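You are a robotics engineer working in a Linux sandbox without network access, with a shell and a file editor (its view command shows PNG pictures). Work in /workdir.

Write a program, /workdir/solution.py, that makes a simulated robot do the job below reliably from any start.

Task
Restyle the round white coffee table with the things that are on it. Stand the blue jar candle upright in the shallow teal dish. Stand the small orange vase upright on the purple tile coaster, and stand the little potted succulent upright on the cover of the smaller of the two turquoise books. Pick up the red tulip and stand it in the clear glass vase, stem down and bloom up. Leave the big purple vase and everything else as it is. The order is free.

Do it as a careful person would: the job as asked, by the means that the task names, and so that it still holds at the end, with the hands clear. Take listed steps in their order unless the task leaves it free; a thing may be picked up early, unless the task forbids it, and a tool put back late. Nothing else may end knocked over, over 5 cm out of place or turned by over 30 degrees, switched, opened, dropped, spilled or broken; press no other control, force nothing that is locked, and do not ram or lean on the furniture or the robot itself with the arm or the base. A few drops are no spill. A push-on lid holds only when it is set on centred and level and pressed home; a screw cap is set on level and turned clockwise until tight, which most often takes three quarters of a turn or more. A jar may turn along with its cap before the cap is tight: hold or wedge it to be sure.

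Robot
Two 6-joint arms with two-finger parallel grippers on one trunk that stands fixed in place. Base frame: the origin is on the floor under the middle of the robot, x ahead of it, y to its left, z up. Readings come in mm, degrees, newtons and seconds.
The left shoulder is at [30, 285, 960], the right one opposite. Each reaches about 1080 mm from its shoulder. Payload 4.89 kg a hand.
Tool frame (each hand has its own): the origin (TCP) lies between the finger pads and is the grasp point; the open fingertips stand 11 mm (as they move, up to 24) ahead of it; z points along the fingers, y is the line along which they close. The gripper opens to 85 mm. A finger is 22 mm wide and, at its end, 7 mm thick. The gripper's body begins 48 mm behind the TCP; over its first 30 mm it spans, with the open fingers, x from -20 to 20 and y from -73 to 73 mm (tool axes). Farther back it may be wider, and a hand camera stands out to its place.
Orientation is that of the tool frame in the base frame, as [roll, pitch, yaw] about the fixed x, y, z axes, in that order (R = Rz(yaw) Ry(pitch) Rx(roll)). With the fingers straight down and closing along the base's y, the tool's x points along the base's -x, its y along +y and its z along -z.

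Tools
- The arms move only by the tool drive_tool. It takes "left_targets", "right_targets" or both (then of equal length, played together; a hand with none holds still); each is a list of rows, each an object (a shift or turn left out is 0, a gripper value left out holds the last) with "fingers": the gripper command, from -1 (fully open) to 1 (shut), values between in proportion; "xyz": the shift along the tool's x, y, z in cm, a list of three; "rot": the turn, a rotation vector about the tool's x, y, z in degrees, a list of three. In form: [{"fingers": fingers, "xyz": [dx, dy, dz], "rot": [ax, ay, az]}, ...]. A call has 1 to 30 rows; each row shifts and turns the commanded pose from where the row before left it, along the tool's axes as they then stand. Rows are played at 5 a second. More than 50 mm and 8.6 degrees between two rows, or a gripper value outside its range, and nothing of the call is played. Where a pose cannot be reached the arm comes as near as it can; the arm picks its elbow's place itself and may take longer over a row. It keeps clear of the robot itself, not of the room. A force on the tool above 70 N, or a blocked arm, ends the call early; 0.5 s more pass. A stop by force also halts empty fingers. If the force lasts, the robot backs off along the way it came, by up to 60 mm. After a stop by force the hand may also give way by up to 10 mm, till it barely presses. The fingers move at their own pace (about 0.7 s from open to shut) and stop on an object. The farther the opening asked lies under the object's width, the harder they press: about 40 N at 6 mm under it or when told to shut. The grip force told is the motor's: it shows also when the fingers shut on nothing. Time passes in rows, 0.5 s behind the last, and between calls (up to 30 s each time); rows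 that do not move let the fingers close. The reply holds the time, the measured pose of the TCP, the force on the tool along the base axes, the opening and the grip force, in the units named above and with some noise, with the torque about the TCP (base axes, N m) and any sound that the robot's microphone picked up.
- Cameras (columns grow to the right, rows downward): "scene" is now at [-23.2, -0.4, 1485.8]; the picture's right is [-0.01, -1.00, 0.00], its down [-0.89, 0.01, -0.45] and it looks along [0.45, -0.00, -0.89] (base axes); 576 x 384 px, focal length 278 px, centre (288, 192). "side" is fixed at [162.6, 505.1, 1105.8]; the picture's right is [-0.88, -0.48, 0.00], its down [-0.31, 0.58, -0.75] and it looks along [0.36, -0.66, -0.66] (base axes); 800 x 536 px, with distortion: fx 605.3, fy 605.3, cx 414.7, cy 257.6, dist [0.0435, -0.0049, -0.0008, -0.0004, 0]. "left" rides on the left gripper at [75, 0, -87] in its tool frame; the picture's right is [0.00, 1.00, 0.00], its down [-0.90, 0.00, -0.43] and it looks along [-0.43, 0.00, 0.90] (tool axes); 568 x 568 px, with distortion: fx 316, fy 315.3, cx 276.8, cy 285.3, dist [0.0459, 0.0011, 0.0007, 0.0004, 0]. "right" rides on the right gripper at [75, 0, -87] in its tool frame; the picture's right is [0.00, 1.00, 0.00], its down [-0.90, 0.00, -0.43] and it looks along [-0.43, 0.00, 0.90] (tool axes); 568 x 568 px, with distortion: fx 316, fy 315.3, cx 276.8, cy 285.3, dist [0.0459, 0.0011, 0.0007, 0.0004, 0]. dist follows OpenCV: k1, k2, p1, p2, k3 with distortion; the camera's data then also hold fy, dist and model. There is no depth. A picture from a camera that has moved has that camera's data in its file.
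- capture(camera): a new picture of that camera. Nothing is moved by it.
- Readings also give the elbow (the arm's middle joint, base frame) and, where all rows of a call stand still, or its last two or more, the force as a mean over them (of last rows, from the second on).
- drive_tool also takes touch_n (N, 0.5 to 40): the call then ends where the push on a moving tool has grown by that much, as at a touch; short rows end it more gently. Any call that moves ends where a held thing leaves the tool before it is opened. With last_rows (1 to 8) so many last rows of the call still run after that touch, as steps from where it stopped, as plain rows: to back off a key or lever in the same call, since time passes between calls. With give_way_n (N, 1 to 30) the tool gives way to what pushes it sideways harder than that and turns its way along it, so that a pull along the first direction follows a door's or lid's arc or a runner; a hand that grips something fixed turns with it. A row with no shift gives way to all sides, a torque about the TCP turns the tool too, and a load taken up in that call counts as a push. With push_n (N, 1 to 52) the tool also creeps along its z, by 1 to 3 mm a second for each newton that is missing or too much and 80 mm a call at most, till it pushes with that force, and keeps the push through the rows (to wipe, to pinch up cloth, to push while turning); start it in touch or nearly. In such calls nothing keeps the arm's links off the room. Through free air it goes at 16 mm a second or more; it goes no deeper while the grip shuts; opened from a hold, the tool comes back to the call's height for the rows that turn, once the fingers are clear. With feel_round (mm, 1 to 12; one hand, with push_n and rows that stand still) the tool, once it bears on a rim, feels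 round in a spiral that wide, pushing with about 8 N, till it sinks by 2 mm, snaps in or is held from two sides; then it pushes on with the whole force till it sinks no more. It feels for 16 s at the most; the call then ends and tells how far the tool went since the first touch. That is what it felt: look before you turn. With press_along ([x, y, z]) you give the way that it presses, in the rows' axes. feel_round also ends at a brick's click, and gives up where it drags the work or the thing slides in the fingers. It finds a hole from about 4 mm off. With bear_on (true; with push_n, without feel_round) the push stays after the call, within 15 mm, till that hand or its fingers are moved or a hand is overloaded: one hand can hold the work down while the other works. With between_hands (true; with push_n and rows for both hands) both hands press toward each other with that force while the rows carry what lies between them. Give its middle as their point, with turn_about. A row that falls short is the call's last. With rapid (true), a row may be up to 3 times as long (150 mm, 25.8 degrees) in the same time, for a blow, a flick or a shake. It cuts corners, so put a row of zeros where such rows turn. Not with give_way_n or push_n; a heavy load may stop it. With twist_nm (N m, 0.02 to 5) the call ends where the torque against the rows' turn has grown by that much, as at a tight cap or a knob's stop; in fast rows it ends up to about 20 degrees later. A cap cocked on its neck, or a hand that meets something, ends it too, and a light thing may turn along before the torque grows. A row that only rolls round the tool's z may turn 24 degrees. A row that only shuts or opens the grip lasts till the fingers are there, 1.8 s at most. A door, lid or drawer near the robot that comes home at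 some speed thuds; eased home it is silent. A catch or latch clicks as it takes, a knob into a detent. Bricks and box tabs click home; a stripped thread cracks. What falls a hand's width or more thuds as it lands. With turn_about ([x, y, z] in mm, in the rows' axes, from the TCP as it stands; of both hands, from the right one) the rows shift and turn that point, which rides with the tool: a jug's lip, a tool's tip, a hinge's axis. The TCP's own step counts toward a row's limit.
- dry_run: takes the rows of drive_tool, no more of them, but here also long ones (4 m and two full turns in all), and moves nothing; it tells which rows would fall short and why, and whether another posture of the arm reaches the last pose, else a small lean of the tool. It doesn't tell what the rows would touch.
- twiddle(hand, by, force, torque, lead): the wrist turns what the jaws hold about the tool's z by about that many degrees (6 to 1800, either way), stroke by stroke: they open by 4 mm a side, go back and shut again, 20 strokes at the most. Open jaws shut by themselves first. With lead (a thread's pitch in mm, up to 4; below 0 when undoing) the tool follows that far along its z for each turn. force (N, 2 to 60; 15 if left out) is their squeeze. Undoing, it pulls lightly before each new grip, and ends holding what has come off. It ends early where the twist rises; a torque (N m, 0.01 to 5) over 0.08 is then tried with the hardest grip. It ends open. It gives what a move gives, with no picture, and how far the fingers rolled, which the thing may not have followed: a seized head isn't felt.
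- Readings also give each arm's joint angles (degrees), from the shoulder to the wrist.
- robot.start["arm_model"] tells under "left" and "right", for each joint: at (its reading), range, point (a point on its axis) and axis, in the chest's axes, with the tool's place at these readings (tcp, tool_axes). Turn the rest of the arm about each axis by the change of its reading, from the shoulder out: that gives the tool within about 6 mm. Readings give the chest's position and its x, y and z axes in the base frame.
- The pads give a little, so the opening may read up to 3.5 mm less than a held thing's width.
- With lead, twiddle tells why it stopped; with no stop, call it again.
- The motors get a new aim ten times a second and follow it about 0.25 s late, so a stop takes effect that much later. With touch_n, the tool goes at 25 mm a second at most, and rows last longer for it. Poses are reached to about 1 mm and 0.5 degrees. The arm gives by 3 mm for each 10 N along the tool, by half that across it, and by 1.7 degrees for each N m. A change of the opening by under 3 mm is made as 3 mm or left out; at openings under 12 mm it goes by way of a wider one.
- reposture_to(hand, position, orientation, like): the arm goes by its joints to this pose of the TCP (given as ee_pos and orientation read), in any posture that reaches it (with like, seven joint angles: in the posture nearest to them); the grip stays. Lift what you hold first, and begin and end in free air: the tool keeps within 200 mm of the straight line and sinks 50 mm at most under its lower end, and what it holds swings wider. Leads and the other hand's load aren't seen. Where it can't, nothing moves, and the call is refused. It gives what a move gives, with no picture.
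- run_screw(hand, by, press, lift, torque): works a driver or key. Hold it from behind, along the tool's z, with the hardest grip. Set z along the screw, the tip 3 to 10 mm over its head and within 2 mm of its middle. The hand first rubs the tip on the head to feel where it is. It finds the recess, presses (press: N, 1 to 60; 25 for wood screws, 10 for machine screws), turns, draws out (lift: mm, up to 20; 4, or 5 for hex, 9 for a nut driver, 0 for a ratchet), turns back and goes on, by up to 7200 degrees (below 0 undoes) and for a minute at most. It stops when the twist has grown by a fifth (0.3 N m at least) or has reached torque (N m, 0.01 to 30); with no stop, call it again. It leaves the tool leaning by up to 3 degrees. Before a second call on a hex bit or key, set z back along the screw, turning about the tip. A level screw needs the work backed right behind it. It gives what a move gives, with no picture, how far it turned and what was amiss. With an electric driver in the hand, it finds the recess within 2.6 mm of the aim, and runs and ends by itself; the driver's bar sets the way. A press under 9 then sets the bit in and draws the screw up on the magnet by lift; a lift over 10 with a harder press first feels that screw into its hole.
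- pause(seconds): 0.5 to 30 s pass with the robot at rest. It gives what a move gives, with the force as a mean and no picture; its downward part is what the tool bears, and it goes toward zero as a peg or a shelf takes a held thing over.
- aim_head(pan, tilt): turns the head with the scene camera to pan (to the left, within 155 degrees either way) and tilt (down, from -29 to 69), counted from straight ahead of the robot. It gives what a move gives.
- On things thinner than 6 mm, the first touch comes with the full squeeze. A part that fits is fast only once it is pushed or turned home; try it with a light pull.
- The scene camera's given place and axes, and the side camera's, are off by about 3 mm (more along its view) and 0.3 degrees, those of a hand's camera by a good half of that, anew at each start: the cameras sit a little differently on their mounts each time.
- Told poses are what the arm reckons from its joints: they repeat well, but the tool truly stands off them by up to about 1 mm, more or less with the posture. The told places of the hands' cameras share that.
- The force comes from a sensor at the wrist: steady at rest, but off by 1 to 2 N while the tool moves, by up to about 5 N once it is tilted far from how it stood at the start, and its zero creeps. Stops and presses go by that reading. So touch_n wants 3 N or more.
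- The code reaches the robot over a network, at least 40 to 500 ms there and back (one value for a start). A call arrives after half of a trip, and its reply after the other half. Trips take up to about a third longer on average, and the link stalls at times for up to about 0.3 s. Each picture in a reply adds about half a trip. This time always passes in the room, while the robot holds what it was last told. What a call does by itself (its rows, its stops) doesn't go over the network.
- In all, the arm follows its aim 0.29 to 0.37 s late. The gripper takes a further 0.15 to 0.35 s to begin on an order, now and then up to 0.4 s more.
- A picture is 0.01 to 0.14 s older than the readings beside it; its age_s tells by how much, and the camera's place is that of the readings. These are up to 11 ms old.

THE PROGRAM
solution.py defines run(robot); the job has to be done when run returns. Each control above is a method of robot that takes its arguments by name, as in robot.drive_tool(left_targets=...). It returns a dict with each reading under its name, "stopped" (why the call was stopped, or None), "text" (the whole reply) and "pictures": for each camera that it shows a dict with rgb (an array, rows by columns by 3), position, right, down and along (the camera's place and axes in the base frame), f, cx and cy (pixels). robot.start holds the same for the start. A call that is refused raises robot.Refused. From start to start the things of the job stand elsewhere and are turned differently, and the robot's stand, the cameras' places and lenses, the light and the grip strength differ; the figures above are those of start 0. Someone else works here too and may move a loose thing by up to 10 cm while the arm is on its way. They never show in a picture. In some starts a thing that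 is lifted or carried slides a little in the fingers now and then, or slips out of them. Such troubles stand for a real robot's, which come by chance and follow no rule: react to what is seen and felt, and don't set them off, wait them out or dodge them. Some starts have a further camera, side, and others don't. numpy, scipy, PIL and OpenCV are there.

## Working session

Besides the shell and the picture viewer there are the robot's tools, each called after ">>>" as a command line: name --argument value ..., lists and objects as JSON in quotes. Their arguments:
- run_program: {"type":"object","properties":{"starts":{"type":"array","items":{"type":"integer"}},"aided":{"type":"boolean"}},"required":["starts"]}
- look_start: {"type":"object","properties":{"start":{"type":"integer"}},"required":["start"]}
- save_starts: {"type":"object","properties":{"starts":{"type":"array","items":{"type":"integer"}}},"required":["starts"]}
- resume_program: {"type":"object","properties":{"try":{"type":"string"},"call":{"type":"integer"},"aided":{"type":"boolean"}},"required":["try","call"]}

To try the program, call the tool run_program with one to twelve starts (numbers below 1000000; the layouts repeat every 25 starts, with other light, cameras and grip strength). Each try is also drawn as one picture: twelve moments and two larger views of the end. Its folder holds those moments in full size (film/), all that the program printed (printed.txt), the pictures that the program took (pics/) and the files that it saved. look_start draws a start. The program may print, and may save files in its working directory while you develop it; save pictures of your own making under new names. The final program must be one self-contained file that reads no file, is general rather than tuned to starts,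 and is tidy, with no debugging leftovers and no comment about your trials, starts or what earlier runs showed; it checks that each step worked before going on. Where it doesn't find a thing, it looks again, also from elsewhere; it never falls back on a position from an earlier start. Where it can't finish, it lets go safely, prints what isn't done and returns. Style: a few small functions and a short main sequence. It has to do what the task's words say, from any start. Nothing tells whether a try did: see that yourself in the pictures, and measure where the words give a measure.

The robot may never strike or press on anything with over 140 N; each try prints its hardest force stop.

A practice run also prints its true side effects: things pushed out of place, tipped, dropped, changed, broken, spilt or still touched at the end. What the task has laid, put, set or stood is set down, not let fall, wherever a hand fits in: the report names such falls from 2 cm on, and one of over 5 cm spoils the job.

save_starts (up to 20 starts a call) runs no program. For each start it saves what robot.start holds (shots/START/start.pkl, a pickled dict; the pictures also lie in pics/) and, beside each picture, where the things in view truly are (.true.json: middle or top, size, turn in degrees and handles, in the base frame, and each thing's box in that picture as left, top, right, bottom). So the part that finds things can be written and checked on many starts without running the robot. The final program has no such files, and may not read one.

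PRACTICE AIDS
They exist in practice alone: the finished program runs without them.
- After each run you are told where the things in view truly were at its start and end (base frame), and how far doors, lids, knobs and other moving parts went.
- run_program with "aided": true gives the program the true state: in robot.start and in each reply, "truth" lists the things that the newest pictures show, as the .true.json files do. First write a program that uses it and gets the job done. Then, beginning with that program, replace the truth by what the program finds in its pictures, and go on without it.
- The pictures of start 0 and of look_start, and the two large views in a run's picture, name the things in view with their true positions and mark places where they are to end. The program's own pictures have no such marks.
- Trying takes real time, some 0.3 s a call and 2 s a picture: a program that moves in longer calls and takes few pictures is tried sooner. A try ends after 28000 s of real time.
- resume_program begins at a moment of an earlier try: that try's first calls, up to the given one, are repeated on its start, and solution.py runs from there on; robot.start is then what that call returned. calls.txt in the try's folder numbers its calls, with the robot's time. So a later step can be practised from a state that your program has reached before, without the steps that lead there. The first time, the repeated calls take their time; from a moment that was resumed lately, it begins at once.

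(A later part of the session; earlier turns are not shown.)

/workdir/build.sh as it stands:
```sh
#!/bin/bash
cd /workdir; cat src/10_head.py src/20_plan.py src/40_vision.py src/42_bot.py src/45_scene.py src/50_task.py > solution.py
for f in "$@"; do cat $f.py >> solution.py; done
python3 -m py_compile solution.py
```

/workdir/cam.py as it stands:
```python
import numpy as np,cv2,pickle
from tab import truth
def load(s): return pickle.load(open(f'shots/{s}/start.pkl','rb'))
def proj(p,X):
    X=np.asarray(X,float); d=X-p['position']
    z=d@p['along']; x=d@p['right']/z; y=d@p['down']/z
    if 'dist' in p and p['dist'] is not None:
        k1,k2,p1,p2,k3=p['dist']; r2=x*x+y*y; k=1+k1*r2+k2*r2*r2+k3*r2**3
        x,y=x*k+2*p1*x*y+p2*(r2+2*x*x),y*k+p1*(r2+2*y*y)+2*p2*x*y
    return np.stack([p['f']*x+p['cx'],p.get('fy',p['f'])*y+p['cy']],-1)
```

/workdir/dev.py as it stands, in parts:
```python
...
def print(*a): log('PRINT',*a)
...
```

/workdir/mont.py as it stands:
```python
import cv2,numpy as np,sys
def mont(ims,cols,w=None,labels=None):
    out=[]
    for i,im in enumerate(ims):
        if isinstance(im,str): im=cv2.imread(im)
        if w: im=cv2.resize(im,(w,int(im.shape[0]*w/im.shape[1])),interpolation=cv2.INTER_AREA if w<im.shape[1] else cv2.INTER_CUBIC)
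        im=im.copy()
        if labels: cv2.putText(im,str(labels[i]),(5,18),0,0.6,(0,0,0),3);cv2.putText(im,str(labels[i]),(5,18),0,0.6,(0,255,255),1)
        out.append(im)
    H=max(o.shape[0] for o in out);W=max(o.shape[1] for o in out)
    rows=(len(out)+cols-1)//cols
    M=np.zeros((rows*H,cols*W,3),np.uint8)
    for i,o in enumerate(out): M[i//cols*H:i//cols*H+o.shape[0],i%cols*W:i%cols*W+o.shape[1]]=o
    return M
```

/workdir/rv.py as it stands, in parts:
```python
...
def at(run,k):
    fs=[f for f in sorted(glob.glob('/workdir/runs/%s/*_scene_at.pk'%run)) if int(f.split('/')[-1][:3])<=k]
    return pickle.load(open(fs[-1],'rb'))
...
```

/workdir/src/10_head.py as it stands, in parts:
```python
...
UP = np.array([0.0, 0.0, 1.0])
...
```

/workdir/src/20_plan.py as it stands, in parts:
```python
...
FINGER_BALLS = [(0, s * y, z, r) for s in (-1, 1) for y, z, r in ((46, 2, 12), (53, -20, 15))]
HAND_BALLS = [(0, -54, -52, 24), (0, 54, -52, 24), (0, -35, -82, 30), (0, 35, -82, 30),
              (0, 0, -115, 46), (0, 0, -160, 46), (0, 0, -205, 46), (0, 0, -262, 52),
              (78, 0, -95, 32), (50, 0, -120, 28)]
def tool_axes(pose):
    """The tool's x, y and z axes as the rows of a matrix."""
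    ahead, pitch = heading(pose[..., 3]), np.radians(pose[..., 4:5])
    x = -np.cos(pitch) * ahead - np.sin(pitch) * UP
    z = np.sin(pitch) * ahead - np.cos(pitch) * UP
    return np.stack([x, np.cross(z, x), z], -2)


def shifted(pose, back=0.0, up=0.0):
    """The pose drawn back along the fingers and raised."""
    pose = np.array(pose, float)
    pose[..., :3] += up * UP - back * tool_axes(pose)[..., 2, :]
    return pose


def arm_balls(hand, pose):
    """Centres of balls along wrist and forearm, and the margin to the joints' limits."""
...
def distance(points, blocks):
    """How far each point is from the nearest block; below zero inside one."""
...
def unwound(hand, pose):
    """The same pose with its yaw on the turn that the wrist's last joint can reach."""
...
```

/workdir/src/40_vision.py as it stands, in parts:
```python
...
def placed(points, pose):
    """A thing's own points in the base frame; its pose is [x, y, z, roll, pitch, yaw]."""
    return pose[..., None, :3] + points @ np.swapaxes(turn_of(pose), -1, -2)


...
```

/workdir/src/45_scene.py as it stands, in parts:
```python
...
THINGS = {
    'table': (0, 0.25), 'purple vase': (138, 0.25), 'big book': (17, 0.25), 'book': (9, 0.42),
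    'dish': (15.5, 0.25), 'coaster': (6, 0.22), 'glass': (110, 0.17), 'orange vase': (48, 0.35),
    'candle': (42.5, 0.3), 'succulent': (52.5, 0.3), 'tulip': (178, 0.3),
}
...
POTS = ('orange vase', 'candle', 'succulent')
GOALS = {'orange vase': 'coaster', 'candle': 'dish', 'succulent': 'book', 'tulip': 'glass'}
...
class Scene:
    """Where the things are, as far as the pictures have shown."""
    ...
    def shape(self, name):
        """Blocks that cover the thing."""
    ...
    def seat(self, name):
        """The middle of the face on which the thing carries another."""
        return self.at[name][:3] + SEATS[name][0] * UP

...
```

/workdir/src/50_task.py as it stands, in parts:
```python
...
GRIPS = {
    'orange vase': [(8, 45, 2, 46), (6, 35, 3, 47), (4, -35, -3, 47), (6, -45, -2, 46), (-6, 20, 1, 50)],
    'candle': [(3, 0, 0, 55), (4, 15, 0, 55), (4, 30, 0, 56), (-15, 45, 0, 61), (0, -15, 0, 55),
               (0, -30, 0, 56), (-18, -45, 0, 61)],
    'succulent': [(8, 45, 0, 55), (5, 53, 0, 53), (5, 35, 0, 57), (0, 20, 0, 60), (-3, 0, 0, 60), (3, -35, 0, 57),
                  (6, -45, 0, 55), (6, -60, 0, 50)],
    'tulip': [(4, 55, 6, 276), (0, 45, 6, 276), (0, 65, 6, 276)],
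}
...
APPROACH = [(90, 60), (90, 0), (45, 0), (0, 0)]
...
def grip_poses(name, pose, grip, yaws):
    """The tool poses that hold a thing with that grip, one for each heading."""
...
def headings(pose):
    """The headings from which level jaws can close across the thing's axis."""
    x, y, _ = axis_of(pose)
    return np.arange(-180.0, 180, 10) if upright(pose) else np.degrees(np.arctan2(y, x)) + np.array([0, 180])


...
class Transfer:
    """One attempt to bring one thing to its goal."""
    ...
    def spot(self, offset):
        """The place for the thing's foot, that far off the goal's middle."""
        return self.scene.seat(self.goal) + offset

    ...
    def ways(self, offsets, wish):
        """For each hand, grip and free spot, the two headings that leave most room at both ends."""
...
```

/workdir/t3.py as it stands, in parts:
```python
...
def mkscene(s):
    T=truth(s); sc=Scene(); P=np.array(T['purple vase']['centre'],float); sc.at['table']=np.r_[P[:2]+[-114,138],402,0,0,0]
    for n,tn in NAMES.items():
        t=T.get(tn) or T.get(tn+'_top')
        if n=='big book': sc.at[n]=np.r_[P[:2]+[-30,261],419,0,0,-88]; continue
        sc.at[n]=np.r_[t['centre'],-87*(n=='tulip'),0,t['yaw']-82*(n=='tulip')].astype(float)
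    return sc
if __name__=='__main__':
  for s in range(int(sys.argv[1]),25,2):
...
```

```bash
cd /workdir && ./build.sh && (python3 t3.py 0 > /tmp/t3a.txt & python3 t3.py 1 > /tmp/t3b.txt; wait; sort -n /tmp/t3a.txt /tmp/t3b.txt | awk -F'|' '{print $1 "|" $NF}')
```

```text
0 l p45 y-30>-60 c31/33 z553 2s | r p65 y-82>-80 c16/35 z945 3s
1 l p45 y-30>-60 c31/33 z551 1s | r p65 y-82>-80 c16/32 z945 3s
2 l p45 y-10>20 c30/33 z553 1s | r p55 y-82>-80 c15/55 z945 3s
3 l p45 y-10>20 c30/33 z553 3s | r p65 y-82>-80 c10/47 z945 3s
4 l p45 y-10>20 c30/33 z552 1s | r p65 y-82>-80 c16/38 z945 3s
5 l p35 y-100>-100 c33/33 z552 1s | r p65 y-82>-80 c16/43 z945 3s
6 l p45 y-10>10 c30/33 z553 2s | r p65 y-82>-80 c16/47 z945 3s
7 l p45 y-10>20 c30/33 z553 1s | r p65 y-82>-80 c4/45 z945 3s
8 l p45 y-30>-60 c31/31 z553 1s | r p65 y98>100 c16/47 z945 2s
9 l p45 y-10>20 c30/33 z553 1s | r p55 y-82>-80 c16/55 z945 2s
10 l p45 y-10>20 c30/33 z553 2s | r p65 y-82>-80 c16/40 z945 2s
11 l p35 y-100>-100 c33/33 z552 1s | r p65 y-82>-80 c16/47 z945 3s
12 l p45 y-30>-70 c31/33 z553 1s | r p65 y-82>-80 c5/47 z945 3s
13 l p35 y-120>-120 c33/33 z552 1s | r p65 y-81>-80 c16/47 z945 3s
14 l p45 y-30>-60 c31/30 z552 1s | r p65 y-82>-80 c4/47 z945 3s
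15 l p45 y-10>20 c30/33 z551 3s | r p65 y-82>-80 c16/46 z945 3s
16 l p45 y-30>-60 c31/33 z552 1s | r p65 y-82>-80 c16/36 z945 3s
17 l p45 y-10>20 c30/33 z553 1s | r p65 y-82>-80 c16/31 z945 2s
18 l p45 y-30>-70 c31/30 z551 1s | r p65 y-82>-80 c13/42 z945 3s
19 l p45 y-10>20 c30/29 z552 2s | r p65 y-82>-80 c16/44 z945 3s
20 l p45 y-10>10 c30/33 z552 1s | r p65 y-82>-90 c2/42 z945 3s
21 l p45 y-10>30 c30/33 z552 1s | r p65 y-82>-80 c16/41 z945 3s
22 l p45 y-10>-0 c30/33 z552 1s | r p65 y-82>-80 c15/31 z945 3s
23 l p45 y-10>20 c30/33 z551 2s | r p65 y-82>-80 c16/33 z945 3s
24 l p45 y-10>30 c30/33 z551 1s | r p65 y-82>-80 c3/47 z945 3s
```

```bash
cd /workdir && cat > t6.py <<'E'
from t3 import *
for s in (3,7,12,14,20,24,0,2):
    sc=mkscene(s)
    for n in POTS: sc.at[n]=np.r_[sc.seat(GOALS[n])+THINGS[n][0]*UP,0,0,0]
    o=[]
    for g in GRIPS['tulip']+[(0,75,6,276),(0,85,6,276)]:
        p=grip_poses('tulip',sc.at['tulip'],g,headings(sc.at['tulip']))
        for q in unwound('right',p):
            best=[]
            for a in APPROACH+[(0,40)]:
                r=shifted(q,*a); balls=np.array(HAND_BALLS+FINGER_BALLS,float); arm,m=arm_balls('right',r)
                pts=np.vstack([r[:3]+balls[:,:3]@tool_axes(r),arm]); rad=np.r_[balls[:,3],[56]*8]
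                best.append((m,'joint',a))
                for n in sc.at:
                    if n!='tulip':
                        d=distance(pts,sc.shape(n))-rad; best.append((d.min(),'%s/%d'%(n[:5],d.argmin()),a))
            b=min(best); o.append('p%d y%.0f:%.0f %s%s'%(q[4],q[3],b[0],b[1],b[2]))
    print(s,sc.at['tulip'][:3],sc.at['glass'][:2],'\n   ',' | '.join(o[0::2]),'\n   ',' | '.join(o[1::2]))
E
python3 t6.py
```

```text
3 [406.  31. 421.] [ 549. -168.] 
    p-32 y-82:-5 glass/1(90, 0) | p-42 y-82:-14 glass/1(90, 60) | p-22 y-82:10 glass/1(90, 0) | p-12 y-82:16 table/10(0, 0) | p-2 y-82:16 table/10(0, 0) 
    p142 y98:-155 table/16(0, 0) | p132 y98:-121 table/16(0, 0) | p152 y98:-190 table/16(0, 0) | p162 y98:-222 table/16(0, 0) | p172 y98:-243 table/16(0, 40)
7 [465. -10. 421.] [ 616. -185.] 
    p-32 y-82:-5 glass/1(90, 0) | p-42 y-82:-8 glass/1(90, 60) | p-22 y-82:4 glass/1(90, 0) | p-12 y-82:16 table/10(0, 0) | p-2 y-82:16 table/10(0, 0) 
    p142 y98:-144 joint(90, 0) | p132 y98:-110 table/8(0, 0) | p152 y98:-184 joint(90, 0) | p162 y98:-215 joint(90, 0) | p172 y98:-240 table/16(0, 40)
12 [406.  -9. 421.] [ 544. -206.] 
    p-32 y-82:-10 glass/1(90, 0) | p-42 y-82:-20 glass/1(90, 60) | p-22 y-82:5 glass/1(90, 0) | p-12 y-82:16 table/10(0, 0) | p-2 y-82:16 table/10(0, 0) 
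    p142 y98:-145 table/16(0, 0) | p132 y98:-110 table/16(0, 0) | p152 y98:-182 table/16(0, 0) | p162 y98:-217 table/16(0, 0) | p172 y98:-241 table/16(0, 40)
14 [456.   7. 421.] [ 606. -168.] 
    p-32 y-82:-6 glass/1(90, 0) | p-42 y-82:-9 glass/1(90, 60) | p-22 y-82:4 glass/1(90, 0) | p-12 y-82:16 table/10(0, 0) | p-2 y-82:16 table/10(0, 0) 
    p142 y98:-148 table/16(0, 0) | p132 y98:-114 table/16(0, 0) | p152 y98:-184 joint(90, 0) | p162 y98:-217 table/16(0, 0) | p172 y98:-241 table/16(0, 40)
20 [ 456. -137.  421.] [ 594. -329.] 
    p-32 y-82:-12 glass/1(90, 0) | p-42 y-82:-21 glass/1(90, 60) | p-22 y-82:2 glass/1(90, 0) | p-12 y-82:16 table/10(0, 0) | p-2 y-82:16 table/10(0, 0) 
    p142 y98:-117 table/0(90, 0) | p132 y98:-110 table/8(0, 0) | p152 y98:-150 joint(90, 0) | p162 y98:-189 table/16(0, 0) | p172 y98:-227 table/16(0, 0)
24 [456.  21. 421.] [ 606. -153.] 
    p-32 y-82:-6 glass/1(90, 0) | p-42 y-82:-9 glass/1(90, 60) | p-22 y-82:3 glass/1(90, 0) | p-12 y-82:16 table/10(0, 0) | p-2 y-82:16 table/10(0, 0) 
    p142 y98:-151 table/16(0, 0) | p132 y98:-118 table/16(0, 0) | p152 y98:-188 joint(90, 0) | p162 y98:-221 joint(90, 0) | p172 y98:-245 joint(90, 0)
0 [356. -99. 421.] [ 500. -319.] 
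    p-32 y-82:4 glass/14(0, 0) | p-42 y-82:-5 glass/1(90, 60) | p-22 y-82:16 table/10(0, 0) | p-12 y-82:16 table/10(0, 0) | p-2 y-82:16 table/10(0, 0) 
    p142 y98:-117 table/0(90, 0) | p132 y98:-110 table/8(0, 0) | p152 y98:-157 table/16(0, 0) | p162 y98:-199 table/16(0, 0) | p172 y98:-236 table/16(0, 40)
2 [456.  26. 421.] [ 612. -204.] 
    p-32 y-82:15 glass/14(0, 0) | p-42 y-82:10 glass/3(90, 0) | p-22 y-82:16 table/10(0, 0) | p-12 y-82:16 table/10(0, 0) | p-2 y-82:16 table/10(0, 0) 
    p142 y98:-152 table/16(0, 0) | p132 y98:-119 table/16(0, 0) | p152 y98:-190 joint(90, 0) | p162 y98:-222 joint(90, 0) | p172 y98:-247 joint(90, 0)
```

```bash
cd /workdir && python3 - <<'E'
import re
p='src/50_task.py'; s=open(p).read()
s=s.replace("'tulip': [(4, 55, 6, 276), (0, 45, 6, 276), (0, 65, 6, 276)],","'tulip': [(4, 55, 6, 276), (0, 45, 6, 276), (0, 65, 6, 276), (-8, 75, 6, 276)],")
open(p,'w').write(s)
p='t3.py'; s=open(p).read()
s=s.replace("    return sc\n","    sc.at['tulip'][:3]=placed(np.array([[-11.,0,0]]),sc.at['tulip'])[0]\n    return sc\n")
open(p,'w').write(s)
E
./build.sh && (python3 t3.py 0 > /tmp/t3a.txt & python3 t3.py 1 > /tmp/t3b.txt; wait; sort -n /tmp/t3a.txt /tmp/t3b.txt | awk -F'|' '{print substr($1,1,3) "|" $NF}' | paste - - ); ./build.sh dev
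```

```text
0 l| r p75 y-82>-90 c16/33 z945 2s	1 l| r p75 y-82>-100 c16/33 z945 2s
2 l| r p65 y-82>-80 c16/43 z945 2s	3 l| r p75 y-82>-80 c16/33 z945 3s
4 l| r p75 y-82>-90 c16/33 z945 2s	5 l| r p75 y-82>-90 c16/33 z945 2s
6 l| r p75 y-82>-80 c16/33 z945 2s	7 l| r p75 y-82>-90 c11/33 z945 3s
8 l| r p65 y98>100 c16/47 z945 2s	9 l| r p55 y-82>-80 c14/55 z945 3s
10 | r p65 y-82>-80 c16/40 z945 2s	11 | r p75 y-82>-80 c16/30 z945 2s
12 | r p75 y-82>-80 c16/32 z945 3s	13 | r p65 y-81>-80 c16/47 z945 3s
14 | r p75 y-82>-80 c10/32 z945 3s	15 | r p65 y-82>-80 c16/46 z945 3s
16 | r p75 y-82>-90 c16/33 z945 2s	17 | r p75 y-82>-100 c16/33 z945 2s
18 | r p75 y-82>-90 c16/33 z945 3s	19 | r p75 y-82>-90 c16/33 z945 2s
20 | r p75 y-82>-100 c14/33 z945 3s	21 | r p75 y-82>-90 c16/33 z945 2s
22 | r p75 y-82>-100 c16/33 z945 3s	23 | r p75 y-82>-90 c16/30 z945 2s
24 | r p75 y-82>-80 c10/33 z945 3s	
```

>>> run_program --starts '[1,5,7,9,10,8,12,20]' --aided true

```text
start 1: the program ran to its end; ended at 444 s after 252 calls; force stops 0; side effects: jar candle was let fall 3 cm into its place; picture: runs/014_start1/film.png
truly, at the start (base frame, mm): jar candle middle [672.0, -104.0, 444.0], turned -51.0 degrees; teal dish middle [627.0, 55.0, 418.0], turned -90.0 degrees; small orange vase middle [912.0, 45.0, 502.0], turned -90.0 degrees; tile coaster middle [662.0, 200.0, 408.0], turned -90.0 degrees; succulent middle [792.0, -320.0, 454.0], turned -90.0 degrees; Sea Glass book middle [917.0, 65.0, 445.0], turned -94.0 degrees; red tulip middle [518.0, -60.0, 421.0], turned -90.0 degrees; glass vase middle [662.0, -280.0, 512.0], turned -90.0 degrees; flowering branch middle [915.0, -154.0, 676.0], turned -90.0 degrees; purple vase middle [912.0, -176.0,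 540.0], turned -90.0 degrees; Coastal Houses book middle [882.0, 85.0, 419.0], turned -88.0 degrees
truly, at the end (base frame, mm): jar candle middle [665.0, -61.0, 444.0], turned -52.0 degrees; teal dish middle [627.0, 55.0, 418.0], turned -90.0 degrees; small orange vase middle [663.0, 197.0, 462.0], turned -118.0 degrees; tile coaster middle [662.0, 200.0, 408.0], turned -90.0 degrees; succulent middle [894.0, 45.0, 506.0], turned -170.0 degrees; Sea Glass book middle [917.0, 65.0, 445.0], turned -94.0 degrees; red tulip middle [673.0, -269.0, 589.0], turned -21.0 degrees

start 5: the program ran to its end; ended at 524 s after 288 calls; force stops 0; side effects: none; picture: runs/014_start5/film.png
truly, at the start (base frame, mm): jar candle middle [615.0, -70.0, 444.0], turned 142.0 degrees; teal dish middle [565.0, 120.0, 418.0], turned -90.0 degrees; small orange vase middle [850.0, 110.0, 502.0], turned -90.0 degrees; tile coaster middle [573.0, 291.0, 408.0], turned 86.0 degrees; succulent middle [730.0, -255.0, 454.0], turned -90.0 degrees; Sea Glass book middle [855.0, 130.0, 445.0], turned -94.0 degrees; red tulip middle [456.0, 5.0, 421.0], turned -90.0 degrees; glass vase top [600.0, -215.0, 414.0], turned -90.0 degrees; glass vase middle [600.0, -215.0, 512.0], turned -90.0 degrees; flowering branch middle [853.0, -89.0, 676.0], turned -90.0 degrees; purple vase middle [850.0, -111.0, 540.0], turned -90.0 degrees; Coastal Houses book middle [820.0, 150.0, 419.0], turned -88.0 degrees
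truly, at the end (base frame, mm): jar candle middle [575.0, -27.0, 444.0], turned 153.0 degrees; teal dish middle [565.0, 120.0, 418.0], turned -90.0 degrees; small orange vase middle [572.0, 285.0, 462.0], turned -86.0 degrees; tile coaster middle [573.0, 291.0, 408.0], turned 86.0 degrees; succulent middle [826.0, 131.0, 506.0], turned 180.0 degrees; Sea Glass book middle [855.0, 130.0, 445.0], turned -94.0 degrees; red tulip middle [610.0, -208.0, 589.0], turned -24.0 degrees

start 7: the program ran to its end; ended at 265 s after 138 calls; force stops 0; side effects: none; picture: runs/014_start7/film.png
truly, at the start (base frame, mm): jar candle middle [582.0, -50.0, 444.0], turned 77.0 degrees; teal dish middle [613.0, 99.0, 418.0], turned 178.0 degrees; small orange vase middle [859.0, 95.0, 502.0], turned -90.0 degrees; tile coaster middle [628.0, 277.0, 408.0], turned 77.0 degrees; succulent middle [739.0, -270.0, 454.0], turned -90.0 degrees; Sea Glass book middle [864.0, 115.0, 445.0], turned -94.0 degrees; red tulip middle [465.0, -10.0, 421.0], turned -90.0 degrees; glass vase middle [616.0, -185.0, 512.0], turned -165.0 degrees; purple vase middle [859.0, -126.0, 540.0], turned -90.0 degrees; flowering branch middle [862.0, -104.0, 676.0], turned -90.0 degrees; Coastal Houses book middle [829.0, 135.0, 419.0], turned -88.0 degrees
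truly, at the end (base frame, mm): jar candle middle [612.0, 100.0, 450.0], turned 77.0 degrees; teal dish middle [613.0, 99.0, 418.0], turned 179.0 degrees; small orange vase middle [628.0, 276.0, 462.0], turned -60.0 degrees; tile coaster middle [628.0, 277.0, 408.0], turned 77.0 degrees; succulent middle [836.0, 115.0, 506.0], turned -159.0 degrees; Sea Glass book middle [864.0, 115.0, 445.0], turned -94.0 degrees; red tulip middle [626.0, -181.0, 589.0], turned -19.0 degrees

start 9: the program ran to its end; ended at 271 s after 139 calls; force stops 0; side effects: none; picture: runs/014_start9/film.png
truly, at the start (base frame, mm): jar candle middle [749.0, -101.0, 444.0], turned -29.0 degrees; teal dish middle [654.0, 137.0, 418.0], turned 80.0 degrees; small orange vase middle [906.0, 95.0, 502.0], turned -90.0 degrees; tile coaster middle [687.0, 293.0, 408.0], turned 4.0 degrees; succulent middle [786.0, -270.0, 454.0], turned -90.0 degrees; Sea Glass book middle [911.0, 115.0, 445.0], turned -94.0 degrees; red tulip middle [512.0, -10.0, 421.0], turned -90.0 degrees; glass vase middle [676.0, -253.0, 512.0], turned 91.0 degrees; Coastal Houses book middle [876.0, 135.0, 419.0], turned -88.0 degrees; purple vase middle [906.0, -126.0, 540.0], turned -90.0 degrees; flowering branch middle [909.0, -104.0, 676.0], turned -90.0 degrees
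truly, at the end (base frame, mm): jar candle middle [654.0, 139.0, 450.0], turned -26.0 degrees; teal dish middle [654.0, 137.0, 418.0], turned 80.0 degrees; small orange vase middle [688.0, 292.0, 462.0], turned -56.0 degrees; tile coaster middle [687.0, 293.0, 408.0], turned 4.0 degrees; succulent middle [889.0, 95.0, 506.0], turned 172.0 degrees; Sea Glass book middle [911.0, 115.0, 445.0], turned -94.0 degrees; red tulip middle [686.0, -248.0, 589.0], turned -19.0 degrees

start 10: the program ran to its end; ended at 460 s after 272 calls; force stops 0; side effects: none; picture: runs/014_start10/film.png
truly, at the start (base frame, mm): jar candle middle [653.0, -113.0, 444.0], turned -21.0 degrees; teal dish middle [515.0, 101.0, 418.0], turned -90.0 degrees; small orange vase middle [800.0, 91.0, 502.0], turned -90.0 degrees; tile coaster middle [568.0, 291.0, 408.0], turned -95.0 degrees; succulent middle [680.0, -274.0, 454.0], turned -90.0 degrees; Sea Glass book middle [805.0, 111.0, 445.0], turned -94.0 degrees; red tulip middle [406.0, -14.0, 421.0], turned -90.0 degrees; glass vase middle [556.0, -258.0, 512.0], turned 3.0 degrees; purple vase middle [800.0, -130.0, 540.0], turned -90.0 degrees; Coastal Houses book middle [770.0, 131.0, 419.0], turned -88.0 degrees; flowering branch middle [803.0, -108.0, 676.0], turned -90.0 degrees
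truly, at the end (base frame, mm): jar candle middle [537.0, -36.0, 444.0], turned -31.0 degrees; teal dish middle [515.0, 101.0, 418.0], turned -90.0 degrees; small orange vase middle [572.0, 293.0, 462.0], turned -59.0 degrees; tile coaster middle [568.0, 291.0, 408.0], turned -95.0 degrees; succulent middle [787.0, 110.0, 506.0], turned 143.0 degrees; Sea Glass book middle [805.0, 111.0, 445.0], turned -94.0 degrees; red tulip middle [566.0, -250.0, 589.0], turned -23.0 degrees

start 8: the program ran to its end; ended at 309 s after 147 calls; force stops 0; side effects: none; picture: runs/014_start8/film.png
truly, at the start (base frame, mm): jar candle middle [663.0, -143.0, 444.0], turned -51.0 degrees; teal dish middle [606.0, 30.0, 418.0], turned 0.0 degrees; small orange vase middle [850.0, 44.0, 502.0], turned -90.0 degrees; tile coaster middle [604.0, 212.0, 408.0], turned 59.0 degrees; succulent middle [730.0, -321.0, 454.0], turned -90.0 degrees; Sea Glass book middle [855.0, 64.0, 445.0], turned -94.0 degrees; red tulip middle [414.0, -28.0, 421.0], turned 90.0 degrees; glass vase middle [600.0, -281.0, 512.0], turned -90.0 degrees; Coastal Houses book middle [820.0, 84.0, 419.0], turned -88.0 degrees; flowering branch middle [853.0, -155.0, 676.0], turned -90.0 degrees; purple vase middle [850.0, -177.0, 540.0], turned -90.0 degrees
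truly, at the end (base frame, mm): jar candle middle [604.0, 32.0, 450.0], turned -51.0 degrees; teal dish middle [606.0, 30.0, 418.0], turned 0.0 degrees; small orange vase middle [604.0, 211.0, 462.0], turned -117.0 degrees; tile coaster middle [604.0, 212.0, 408.0], turned 59.0 degrees; succulent middle [842.0, 66.0, 506.0], turned 180.0 degrees; Sea Glass book middle [855.0, 64.0, 445.0], turned -94.0 degrees; red tulip middle [592.0, -264.0, 587.0], turned 133.0 degrees

start 12: the program ran to its end; ended at 523 s after 301 calls; force stops 0; side effects: none; picture: runs/014_start12/film.png
truly, at the start (base frame, mm): jar candle middle [555.0, -39.0, 444.0], turned 19.0 degrees; teal dish middle [515.0, 106.0, 418.0], turned -90.0 degrees; small orange vase middle [800.0, 96.0, 502.0], turned -90.0 degrees; tile coaster middle [550.0, 251.0, 408.0], turned -90.0 degrees; succulent middle [680.0, -269.0, 454.0], turned -90.0 degrees; Sea Glass book middle [805.0, 116.0, 445.0], turned -94.0 degrees; red tulip middle [406.0, -9.0, 421.0], turned -90.0 degrees; glass vase top [544.0, -206.0, 414.0], turned 161.0 degrees; glass vase middle [544.0, -206.0, 512.0], turned 161.0 degrees; purple vase middle [800.0, -125.0, 540.0], turned -90.0 degrees; flowering branch middle [803.0, -103.0, 676.0], turned -90.0 degrees; Coastal Houses book middle [770.0, 136.0, 419.0], turned -88.0 degrees
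truly, at the end (base frame, mm): jar candle middle [529.0, -45.0, 444.0], turned 20.0 degrees; teal dish middle [515.0, 106.0, 418.0], turned -90.0 degrees; small orange vase middle [548.0, 253.0, 462.0], turned -128.0 degrees; tile coaster middle [550.0, 251.0, 408.0], turned -90.0 degrees; succulent middle [790.0, 117.0, 506.0], turned -132.0 degrees; Sea Glass book middle [805.0, 116.0, 445.0], turned -94.0 degrees; red tulip middle [554.0, -203.0, 589.0], turned -27.0 degrees

start 20: the program ran to its end; ended at 433 s after 277 calls; force stops 0; side effects: none; picture: runs/014_start20/film.png
truly, at the start (base frame, mm): jar candle middle [594.0, -187.0, 444.0], turned -70.0 degrees; teal dish middle [565.0, -22.0, 418.0], turned -90.0 degrees; small orange vase middle [850.0, -32.0, 502.0], turned -90.0 degrees; tile coaster middle [609.0, 152.0, 408.0], turned 98.0 degrees; succulent middle [730.0, -397.0, 454.0], turned -90.0 degrees; Sea Glass book middle [855.0, -12.0, 445.0], turned -94.0 degrees; red tulip middle [456.0, -137.0, 421.0], turned -90.0 degrees; glass vase top [594.0, -329.0, 414.0], turned -74.0 degrees; glass vase middle [594.0, -329.0, 512.0], turned -74.0 degrees; flowering branch middle [853.0, -231.0, 676.0], turned -90.0 degrees; Coastal Houses book middle [820.0, 8.0, 419.0], turned -88.0 degrees; purple vase middle [850.0, -253.0, 540.0], turned -90.0 degrees
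truly, at the end (base frame, mm): jar candle middle [582.0, -154.0, 444.0], turned -70.0 degrees; teal dish middle [565.0, -22.0, 418.0], turned -90.0 degrees; small orange vase middle [609.0, 154.0, 462.0], turned -84.0 degrees; tile coaster middle [609.0, 152.0, 408.0], turned 98.0 degrees; succulent middle [852.0, -10.0, 506.0], turned -170.0 degrees; Sea Glass book middle [855.0, -12.0, 445.0], turned -94.0 degrees; red tulip middle [604.0, -325.0, 589.0], turned -27.0 degrees; glass vase middle [594.0, -329.0, 512.0], turned -74.0 degrees
```

```bash
cd /workdir && python3 sm.py '014_*'
```

```text
== runs/014_start1
S3 [oran>coas l45] S19 [cand>tabl r30] S35 [cand>tabl r30] S51 [cand>tabl r0] #119 the held thing left the tool; the commanded  !candle: it slipped out of the jaws S61 [cand>tabl l15] S77 [cand>tabl r-30] hold82:slid39,s0.53,e1 !candle: it has slid too far in the jaws #176 the held thing left the tool; the commanded  S87 [succ>book r45] S103 [tuli>glas r55] S119 !Not done: candle END real 693 cpu 106
== runs/014_start10
S3 [oran>coas l45] S19 [cand>tabl l15] S35 [cand>tabl r-15] S51 [cand>tabl l30] S67 [cand>tabl l30] S83 [cand>tabl r15] S99 [succ>book r45] S115 [tuli>glas r55] S131 !Not done: candle END real 726 cpu 109
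== runs/014_start12
S3 [oran>coas l45] S19 [cand>tabl r30] S35 [cand>tabl l0] S51 [cand>tabl l0] hold56:slid8,s0.50,e8 hold59:slid0,s0.44,e8 S67 [cand>tabl r-30] S83 [cand>tabl r-15] hold88:slid23,s0.51,e3 !candle: it has slid too far in the jaws S94 [succ>book r45] ['heard: thud'] #212 the held thing left the tool; the commanded  !succulent: it slipped out of the jaws S104 [succ>book r45] S120 [tuli>glas r55] hold131:slid20,s0.47,e22 S142 !Not done: candle END real 732 cpu 119
== runs/014_start20
S3 [oran>coas l45] [oran>coas l45] S23 [cand>tabl r30] S39 [cand>tabl r15] S55 [cand>tabl r15] S71 [cand>tabl r-30] S87 [cand>tabl r15] S103 [succ>book r45] S119 [tuli>glas r55] hold124:slid18,s0.47,e19 S135 !Not done: candle END real 692 cpu 110
== runs/014_start5
S3 [oran>coas l35] #16the held thing left the tool; the commanded p !orange vase: stopped in row 5 (left hand): the held th hold8:slid30,s0.73,e1 S11 [oran>coas l35] S27 [cand>tabl r15] S43 [cand>tabl l0] hold48:slid34,s0.54,e3 !candle: it has slid too far in the jaws S54 [cand>tabl l0] S70 [cand>tabl r30] S86 [cand>tabl r-15] S102 [succ>book r45] S118 [tuli>glas r55] S134 !Not done: candle END real 776 cpu 119
== runs/014_start7
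S3 [oran>coas l45] S19 [cand>dish l30] S35 [succ>book r35] S51 [tuli>glas r55] S67 !All four things stand in their places. END real 378 cpu 64
== runs/014_start8
S3 [oran>coas l45] S19 [cand>dish r30] [cand>dish r0] S40 [succ>book r45] S56 [tuli>glas r65] hold61:slid25,s0.50,e24 S72 !All four things stand in their places. END real 418 cpu 65
== runs/014_start9
S3 [oran>coas l45] fit14:coaste,s0.16,e3NOT S19 [cand>dish l30] S35 [succ>book r45] S51 [tuli>glas r55] S67 !All four things stand in their places. END real 370 cpu 63
```

```bash
cd /workdir && cat > t7.py <<'E'
from rv import *
for run in ('014_start1','014_start10','014_start12','014_start20','014_start5','014_start7'):
    sc=Scene(); sc.at=at(run,24)
    t=Transfer(None,sc,'candle',0)
    print(run,sc.at['tulip'],sc.at['dish'][:3],{o:round(float(distance(t.spot(np.zeros((1,3))),[p[:6]+[0,1e4] for p in sc.shape(o)])[0])) for o in sc.at if o not in('dish','table')}, len(list(t.ways(np.zeros((1,3)),np.zeros(3)))))
E
python3 t7.py; sort -n /tmp/t3a.txt /tmp/t3b.txt | head -12 | cut -c1-170
```

```text
014_start1 [530.  -62.8 421.  -87.    0.  171.8] [626.5  54.5 417.5] {'purple vase': 219, 'big book': 139, 'book': 198, 'coaster': 93, 'glass': 278, 'orange vase': 106, 'candle': 126, 'succulent': 366, 'tulip': 37} 0
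014_start10 [420.5 -11.9 421.  -87.    0.  172.5] [515.1 103.9 417.5] {'purple vase': 219, 'big book': 139, 'book': 198, 'coaster': 141, 'glass': 308, 'orange vase': 157, 'candle': 216, 'succulent': 366, 'tulip': 37} 0
014_start12 [420.3 -15.4 421.  -87.    0.  171.6] [516.7 104.8 417.5] {'purple vase': 215, 'big book': 140, 'book': 196, 'coaster': 93, 'glass': 256, 'orange vase': 109, 'candle': 110, 'succulent': 364, 'tulip': 36} 0
014_start20 [ 468.1 -140.9  421.   -87.     0.   172.3] [564.8 -21.7 417.5] {'purple vase': 220, 'big book': 138, 'book': 197, 'coaster': 123, 'glass': 253, 'orange vase': 140, 'candle': 129, 'succulent': 368, 'tulip': 38} 0
014_start5 [470.3   3.8 421.  -87.    0.  172.3] [566.7 119.1 417.5] {'purple vase': 219, 'big book': 139, 'book': 197, 'coaster': 117, 'glass': 278, 'orange vase': 242, 'candle': 157, 'succulent': 363, 'tulip': 38} 0
014_start7 [479.2 -14.  421.  -87.    0.  172.3] [615.2  98.2 417.5] {'purple vase': 181, 'big book': 100, 'book': 161, 'coaster': 122, 'glass': 226, 'orange vase': 136, 'candle': 113, 'succulent': 346, 'tulip': 78} 14
0 l p45 y-30>-60 c31/33 z553 2s | l p30 y-60>-60 c42/17 z543 1s | r p45 y90>-10 c32/26 z718 2s | r p75 y-82>-90 c16/33 z945 2s
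1 l p45 y-30>-60 c31/33 z551 1s | r p30 y-60>-60 c35/17 z544 1s | r p45 y90>10 c32/18 z718 o32 2s | r p75 y-82>-100 c16/33 z945 2s
2 l p45 y-10>20 c30/33 z553 1s | l p30 y40>40 c26/17 z544 1s | r p45 y120>10 c34/18 z720 o32 2s | r p65 y-82>-80 c16/43 z945 2s
3 l p45 y-10>20 c30/33 z553 3s | l p15 y-150>-150 c29/16 z542 1s | r p45 y80>0 c36/28 z717 o30 1s | r p75 y-82>-80 c16/33 z945 3s
4 l p45 y-10>20 c30/33 z552 1s | l p30 y-50>-50 c34/17 z542 1s | r p45 y90>10 c32/14 z719 o32 2s | r p75 y-82>-90 c16/33 z945 2s
5 l p35 y-100>-100 c33/33 z552 1s | l p30 y-60>-60 c38/17 z543 1s | r p45 y90>10 c32/22 z719 o30 2s | r p75 y-82>-90 c16/33 z945 2s
6 l p45 y-10>10 c30/33 z553 3s | l p15 y10>10 c15/16 z544 1s | r p45 y90>-10 c32/36 z714 o15 2s | r p75 y-82>-80 c16/33 z945 2s
7 l p45 y-10>20 c30/33 z553 1s | l p30 y-10>-10 c29/17 z544 1s | r p45 y60>-0 c36/13 z724 o30 1s | r p75 y-82>-90 c11/33 z945 3s
8 l p45 y-30>-60 c31/31 z553 1s | r p30 y-100>-110 c30/17 z544 1s | r p45 y90>-0 c32/24 z719 o15 2s | r p65 y98>100 c16/47 z945 2s
9 l p45 y-10>20 c30/33 z553 1s | l p30 y-50>-50 c42/17 z540 1s | r p45 y120>20 c21/5 z727 o32 2s | r p55 y-82>-80 c14/55 z945 3s
10 l p45 y-10>20 c30/33 z553 2s | l p30 y-40>-40 c42/17 z542 1s | r p45 y120>-10 c33/33 z722 o15 2s | r p65 y-82>-80 c16/40 z945 2s
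11 l p35 y-100>-100 c33/33 z552 1s | l p30 y-60>-60 c34/17 z543 1s | r p45 y100>10 c35/8 z716 o32 2s | r p75 y-82>-80 c16/30 z945 2s
```

```bash
cd /workdir && awk '/^SURVEY.*pic 35/,/^SURVEY.*pic 87/' runs/014_start1/log.txt | cut -c1-210; echo; awk '/^SURVEY.*pic 3 /,/^SURVEY.*pic 11 /' runs/014_start5/log.txt | cut -c1-210
```

```text
SURVEY t 115.70 pic 35 cpu 8 missing [] done ['orange vase'] 
CHOOSE candle table right (4, 30, 0, 56) [-150.  -50.    0.] [636.5 -86.9 458.  -40.   30. ] [641.6 -84.8 458.  -40.   30. ]
  #72 128.40 r [600.3 -58.8 595.  -40.   30. ] F [0.5, -0.7, 0.6] w 85.20 
  #73 jaws 85 -> 85.20 0.00 [0.6, -0.5, 1.0]
    fit candle [36] [635.5 -86.6 444.5   0.    0.    0. ] 0.56 err [-1.5  1.4  0.5] tilt 0  
  #75 133.00 r [601.7 -57.3 536.2 -40.   29.8] F [0.7, 0.5, 0.8] w 85.20 
    fit candle [37] [636.2 -87.  444.5   0.    0.    0. ] 0.50 err [-0.8  1.   0.5] tilt 0  
  #77 136.10 r [619.  -72.9 496.6 -39.9  30.2] F [0.4, 0.0, 0.7] w 85.20 
    fit candle [38] [636.1 -87.2 444.5   0.    0.    0. ] 0.64 err [-0.9  0.8  0.5] tilt 0  
  #79 139.70 r [635.8 -86.8 458.  -40.   29.7] F [0.3, 0.0, 0.5] w 85.20 
  #81 jaws 0 -> 73.60 40.50 [-0.1, -0.2, 0.2]
  #82 143.90 r [635.4 -86.9 497.5 -39.9  29.8] F [0.7, -0.1, -3.9] w 73.60 
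    hold candle [40, 41, 42] slid 1.66 [636.7 -88.1 482.6  -0.1   0.1   0. ] 0.56 err [-0.3 -0.1 -1.4] tilt 0
  #86 146.90 r [640.5 -82.5 519.8 -40.   29.8] F [0.1, 0.7, -3.7] w 73.60 
    hold candle [43, 44, 45] slid 0.00 [641.9 -83.6 504.9  -0.1   0.1  -0. ] 0.57 err [-0.1  0.4 -1.1] tilt 0
    fit table [43, 44, 45] [786.5 -37.4 402.    0.    0.    0. ] 0.54   
  #90 149.10 r [635.3 -86.3 519.6 -40.   29.8] F [0.9, 0.8, -3.4] w 73.60 
  #91 151.90 r [635.  -87.  471.3 -40.   29.8] F [0.6, 0.2, -2.9] w 73.60 
  #92 154.80 r [634.8 -86.5 458.2 -40.1  29.8] F [1.1, 0.3, -2.1] w 73.60 STOP stopped in row 12 (right hand): the force on the tool changed by as much as
    hold candle [46, 47, 48] slid 0.00 [636.3 -87.7 443.3  -0.1   0.1  -0. ] 0.56 err [ 0.3  0.3 -1.7] tilt 0
    fit table [46, 47, 48] [786.4 -37.3 402.    0.    0.    0. ] 0.54   
  #97 jaws 85 -> 84.80 0.10 [0.6, 0.1, 0.7]
  #98 161.40 r [617.9 -71.9 496.8 -40.   29.8] F [0.7, -0.1, 0.0] w 84.80 
  #99 162.80 r [600.5 -57.6 535.8 -39.9  30. ] F [0.9, 0.1, 0.5] w 84.80 
  #100 164.40 r [600.1 -57.7 596.9 -39.9  29.8] F [0.3, 0.4, -0.6] w 84.80 
  #101 168.10 r [ 449.  -399.1  899.1   54.9   27.3] F [-0.8, 0.1, 0.5] w 84.80 
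SURVEY t 168.10 pic 51 cpu 9 missing [] done ['orange vase'] 
CHOOSE candle table right (3, 0, 0, 55) [-150.  -50.    0.] [636.3 -85.8 457.  -40.    0. ] [642.6 -83.9 457.  -40.    0. ]
  #105 181.40 r [634.5 -86.9 605.5 -40.   -0.2] F [-0.9, 0.0, 0.9] w 84.80 
  #106 jaws 85 -> 84.80 0.00 [-0.9, -0.1, 0.9]
    fit candle [52] [635.8 -87.  444.5   0.    0.    0. ] 0.48 err [-0.2  1.   0.5] tilt 0  
  #108 186.00 r [636.7 -86.9 547.  -40.   -0.3] F [-0.6, 0.4, 1.3] w 84.80 
    fit candle [53] [635.5 -87.1 444.5   0.    0.    0. ] 0.49 err [-0.5  0.9  0.5] tilt 0  
  #110 189.00 r [635.4 -87.3 502.1 -40.    0.2] F [-0.3, 0.0, 0.7] w 84.80 
    fit candle [54] [635.4 -87.  444.5   0.    0.    0. ] 0.61 err [-0.6  1.   0.5] tilt 0  
  #112 192.70 r [635.1 -86.9 457.5 -40.    0.4] F [-0.7, 0.1, 0.9] w 84.80 
  #114 jaws 0 -> 73.60 40.30 [-0.2, 0.4, 0.5]
  #115 196.60 r [634.9 -87.4 496.9 -40.   -0.4] F [-0.3, 0.4, -4.2] w 73.60 
    hold candle [56, 57, 58] slid 0.00 [634.8 -87.4 484.    0.2   0.4   0. ] 0.50 err [-2.2  0.6 -0. ] tilt 0
  #119 200.10 r [642.4 -83.7 518.1 -40.1   0.4] F [-0.3, 0.0, 0.1] w 59.60 STOP stopped in row 2 (right hand): the held thing left the tool; the commanded 
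PRINT candle: it slipped out of the jaws
  #121 jaws 85 -> 85.20 0.00 [0.2, 0.1, 0.1]
  #122 206.20 r [642.5 -83.6 562.7 -40.1   0.5] F [-0.5, 0.3, -0.4] w 85.20 
  #123 207.60 r [642.  -83.3 608.7 -40.1   0.2] F [-0.1, 0.3, 0.2] w 85.20 
  #124 209.00 r [641.6 -83.  668.1 -40.1   0.3] F [-0.1, 0.2, -0.1] w 85.20 
  #125 212.80 r [ 449.2 -398.5  900.6   55.    27.1] F [-0.3, 0.5, 0.2] w 85.20 
SURVEY t 212.80 pic 61 cpu 8 missing [] done ['orange vase'] 
CHOOSE candle table left (4, 15, 0, 55) [-150.  -50.    0.] [639.6 -89.8 457.  -50.   15. ] [642.7 -83.6 457.  -50.   15. ]
  #129 225.10 l [623.6 -71.6 604.  -50.2  15. ] F [0.3, -0.6, 0.8] w 85.20 
  #130 jaws 85 -> 85.20 0.10 [0.1, -0.7, 0.5]
    fit candle [62] [639.5 -91.6 444.5   0.    0.    0. ] 0.49 err [0.5 0.4 0.5] tilt 0  
  #132 229.80 l [624.6 -74.4 544.4 -50.1  14.9] F [-0.1, 0.0, -0.1] w 85.20 
    fit candle [63] [639.8 -92.5 444.5   0.    0.    0. ] 0.46 err [ 0.8 -0.5  0.5] tilt 0  
  #134 232.80 l [632.7 -83.3 500.2 -49.6  14.9] F [0.3, 0.3, 0.1] w 85.20 
    fit candle [64] [639.7 -91.9 444.5   0.    0.    0. ] 0.59 err [0.7 0.1 0.5] tilt 0  
  #136 236.40 l [639.1 -91.5 457.2 -50.2  15.2] F [0.4, -0.6, 0.3] w 85.20 
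  #138 jaws 0 -> 74.80 40.40 [-0.4, -0.2, 0.1]
  #139 240.80 l [639.1 -91.5 496.8 -50.2  15.1] F [1.1, -0.8, -4.2] w 74.80 
    hold candle [66, 67, 68] slid 2.10 [638.8 -91.2 485.9   0.1   0.1   0. ] 0.53 err [-0.2  0.8  1.9] tilt 0
  #143 243.80 l [643.1 -84.6 515.5 -49.8  15.5] F [-0.2, 0.8, -4.8] w 74.80 
    hold candle [69, 70, 71] slid 0.00 [642.9 -84.3 504.6   0.1  -0.6   0.3] 0.52 err [-0.1  0.7  1.6] tilt 1
    fit table [69, 70, 71] [784.9 -30.4 402.    0.    0.    0. ] 0.43   
  #147 246.10 l [635.3 -81.  515.5 -50.3  15. ] F [0.7, -0.7, -3.4] w 74.80 
  #148 248.90 l [635.  -80.5 467.1 -49.8  14.9] F [0.9, -0.7, -2.8] w 74.80 
  #149 251.50 l [635.  -80.9 457.2 -49.7  15.3] F [0.4, 0.5, -1.5] w 74.80 STOP stopped in row 10 (left hand): the force on the tool changed by as much as 
    hold candle [72, 73, 74] slid 0.00 [634.6 -79.8 446.5   0.2  -0.4   0.3] 0.56 err [-0.4  0.2  1.5] tilt 1
    fit table [72, 73, 74] [784.6 -29.7 402.    0.    0.    0. ] 0.44   
  #154 jaws 85 -> 85.20 0.10 [0.0, -0.4, 0.1]
  #155 258.10 l [626.7 -70.5 501.2 -49.8  15.6] F [0.4, -0.9, -0.6] w 85.20 
  #156 259.50 l [619.3 -62.  544.1 -49.8  15.2] F [0.5, -0.8, -1.1] w 85.20 
  #157 261.10 l [620.2 -62.1 604.4 -49.8  15.1] F [-0.3, -0.1, -1.2] w 85.20 
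  #158 264.90 l [450.5 400.1 899.9 -55.1  27.1] F [0.7, -0.7, 0.3] w 85.20 
SURVEY t 264.90 pic 77 cpu 8 missing [] done ['orange vase'] 
CHOOSE candle table right (0, -30, 0, 56) [-100.  -50.    0.] [633.7 -79.1 458.  140.  -30. ] [695.2 -88.4 458.  140.  -30. ]
  #162 277.50 r [597.7 -50.3 595.5 139.9 -29.7] F [1.0, 0.1, 0.5] w 85.20 
  #163 jaws 85 -> 85.20 0.00 [0.3, 0.1, 0.1]
    fit candle [78] [634.8 -80.9 444.5   0.    0.    0. ] 0.46 err [-0.2 -0.9  0.5] tilt 0  
  #165 282.10 r [601.3 -52.3 535.9 140.4 -30.1] F [0.6, 0.7, 0.3] w 85.20 
    fit candle [79] [635.4 -80.3 444.5   0.    0.    0. ] 0.39 err [ 0.4 -0.3  0.5] tilt 0  
  #167 285.10 r [617.7 -65.8 496.9 139.9 -30.3] F [1.0, 0.5, 0.3] w 85.20 
    fit candle [80] [634.9 -80.7 444.5   0.    0.    0. ] 0.52 err [-0.1 -0.7  0.5] tilt 0  
  #169 288.80 r [635.4 -81.  457.3 139.9 -29.6] F [0.9, 0.9, 1.1] w 85.20 
  #171 jaws 0 -> 73.60 40.40 [0.7, 0.8, 0.9]
  #172 293.10 r [634.2 -80.7 497.7 140.  -29.8] F [0.6, -0.2, 0.0] w 74.80 
    hold candle [82, 83, 84] slid 39.05 [635.1 -81.5 445.8  -0.3   0.1   0.1] 0.53 err [ 0.1 -0.5  0.8] tilt 0
PRINT candle: it has slid too far in the jaws
  #176 297.10 r [635.8 -80.4 512.6 139.9 -30.4] F [-0.6, -1.8, 5.9] w 0.00 STOP stopped in row 5 (right hand): the held thing left the tool; the commanded 
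  #178 jaws 85 -> 84.80 0.00 [0.7, 0.4, -0.1]
  #179 303.60 r [618.9 -65.6 548.8 139.9 -30.1] F [0.4, -0.3, 0.0] w 84.80 
  #180 305.00 r [601.2 -51.1 590.3 139.9 -30.3] F [0.6, 0.0, -0.3] w 84.80 
  #181 306.60 r [601.3 -50.5 650.1 140.  -30.3] F [0.9, 0.7, -0.3] w 84.80 
  #182 310.40 r [ 449.  -399.6  899.2   55.1   27.3] F [-0.4, 0.2, 0.0] w 84.80 
SURVEY t 310.40 pic 87 cpu 8 missing [] done ['orange vase'] 

SURVEY t 5.40 pic 3 cpu 13 missing [] done [] 
CHOOSE orange vase coaster left (6, 35, 3, 47) [0. 0. 0.] [ 851.4  114.5  501.  -100.    35. ] [ 575.1  292.6  461.  -100.    35. ]
  #6 22.60 l [ 857.9  164.9  631.6 -100.1   35.2] F [0.7, 1.4, 1.8] w 85.30 
  #7 jaws 85 -> 85.30 0.10 [0.6, 1.4, 1.8]
    fit orange vase [4] [850.5 109.2 502.    0.    0.    0. ] 0.65 err [ 0.5 -0.8  0. ] tilt 0  
  #9 27.60 l [860.5 163.7 574.7 -99.9  35. ] F [1.1, 1.2, 1.8] w 85.30 
    fit orange vase [5] [850.  109.1 502.    0.    0.    0. ] 0.74 err [-0.  -0.9  0. ] tilt 0  
  #11 30.80 l [ 855.   137.7  538.1 -100.    35. ] F [0.8, 1.4, 1.9] w 85.30 
    fit orange vase [6] [850.1 109.3 502.    0.    0.    0. ] 0.73 err [ 0.1 -0.7  0. ] tilt 0  
  #13 34.70 l [850.8 112.4 500.9 -99.9  34.7] F [0.9, 1.0, 1.4] w 85.30 
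  #15 jaws 0 -> 83.20 37.10 [0.0, 1.3, 4.0]
  #16 38.80 l [850.4 111.8 540.6 -99.8  35. ] F [0.2, 1.2, -0.5] w 76.00 STOP stopped in row 5 (left hand): the held thing left the tool; the commanded p
PRINT orange vase: stopped in row 5 (left hand): the held thing left the tool; the commanded pose is now the measured one
  #18 42.50 l [850.5 112.4 551.  -99.9  35.1] F [0.3, 1.1, -0.7] w 76.00 
    hold orange vase [8] slid 29.51 [849.9 109.2 522.3  -0.5  -0.3  -0. ] 0.73 err [0.9 0.2 0.3] tilt 0
  #20 45.00 l [850.8 112.1 531.  -99.9  35.1] F [1.1, 1.0, 2.0] w 76.00 STOP stopped in row 6 (left hand): the force on the tool changed by as much as w
  #22 jaws 85 -> 85.30 0.00 [0.8, 0.8, 1.9]
  #23 50.60 l [855.1 138.  567.8 -99.9  35.1] F [1.0, 1.4, 1.2] w 85.30 
  #24 52.00 l [859.6 162.6 605.3 -99.9  35.1] F [0.6, 1.1, 1.6] w 85.30 
  #25 53.40 l [859.2 162.6 663.8 -99.8  35.1] F [0.3, 1.1, 1.5] w 85.30 
  #26 57.20 l [451.1 401.3 900.4 -55.3  27.1] F [0.7, 0.4, -0.3] w 85.30 
SURVEY t 57.20 pic 11 cpu 7 missing [] done [] 
```

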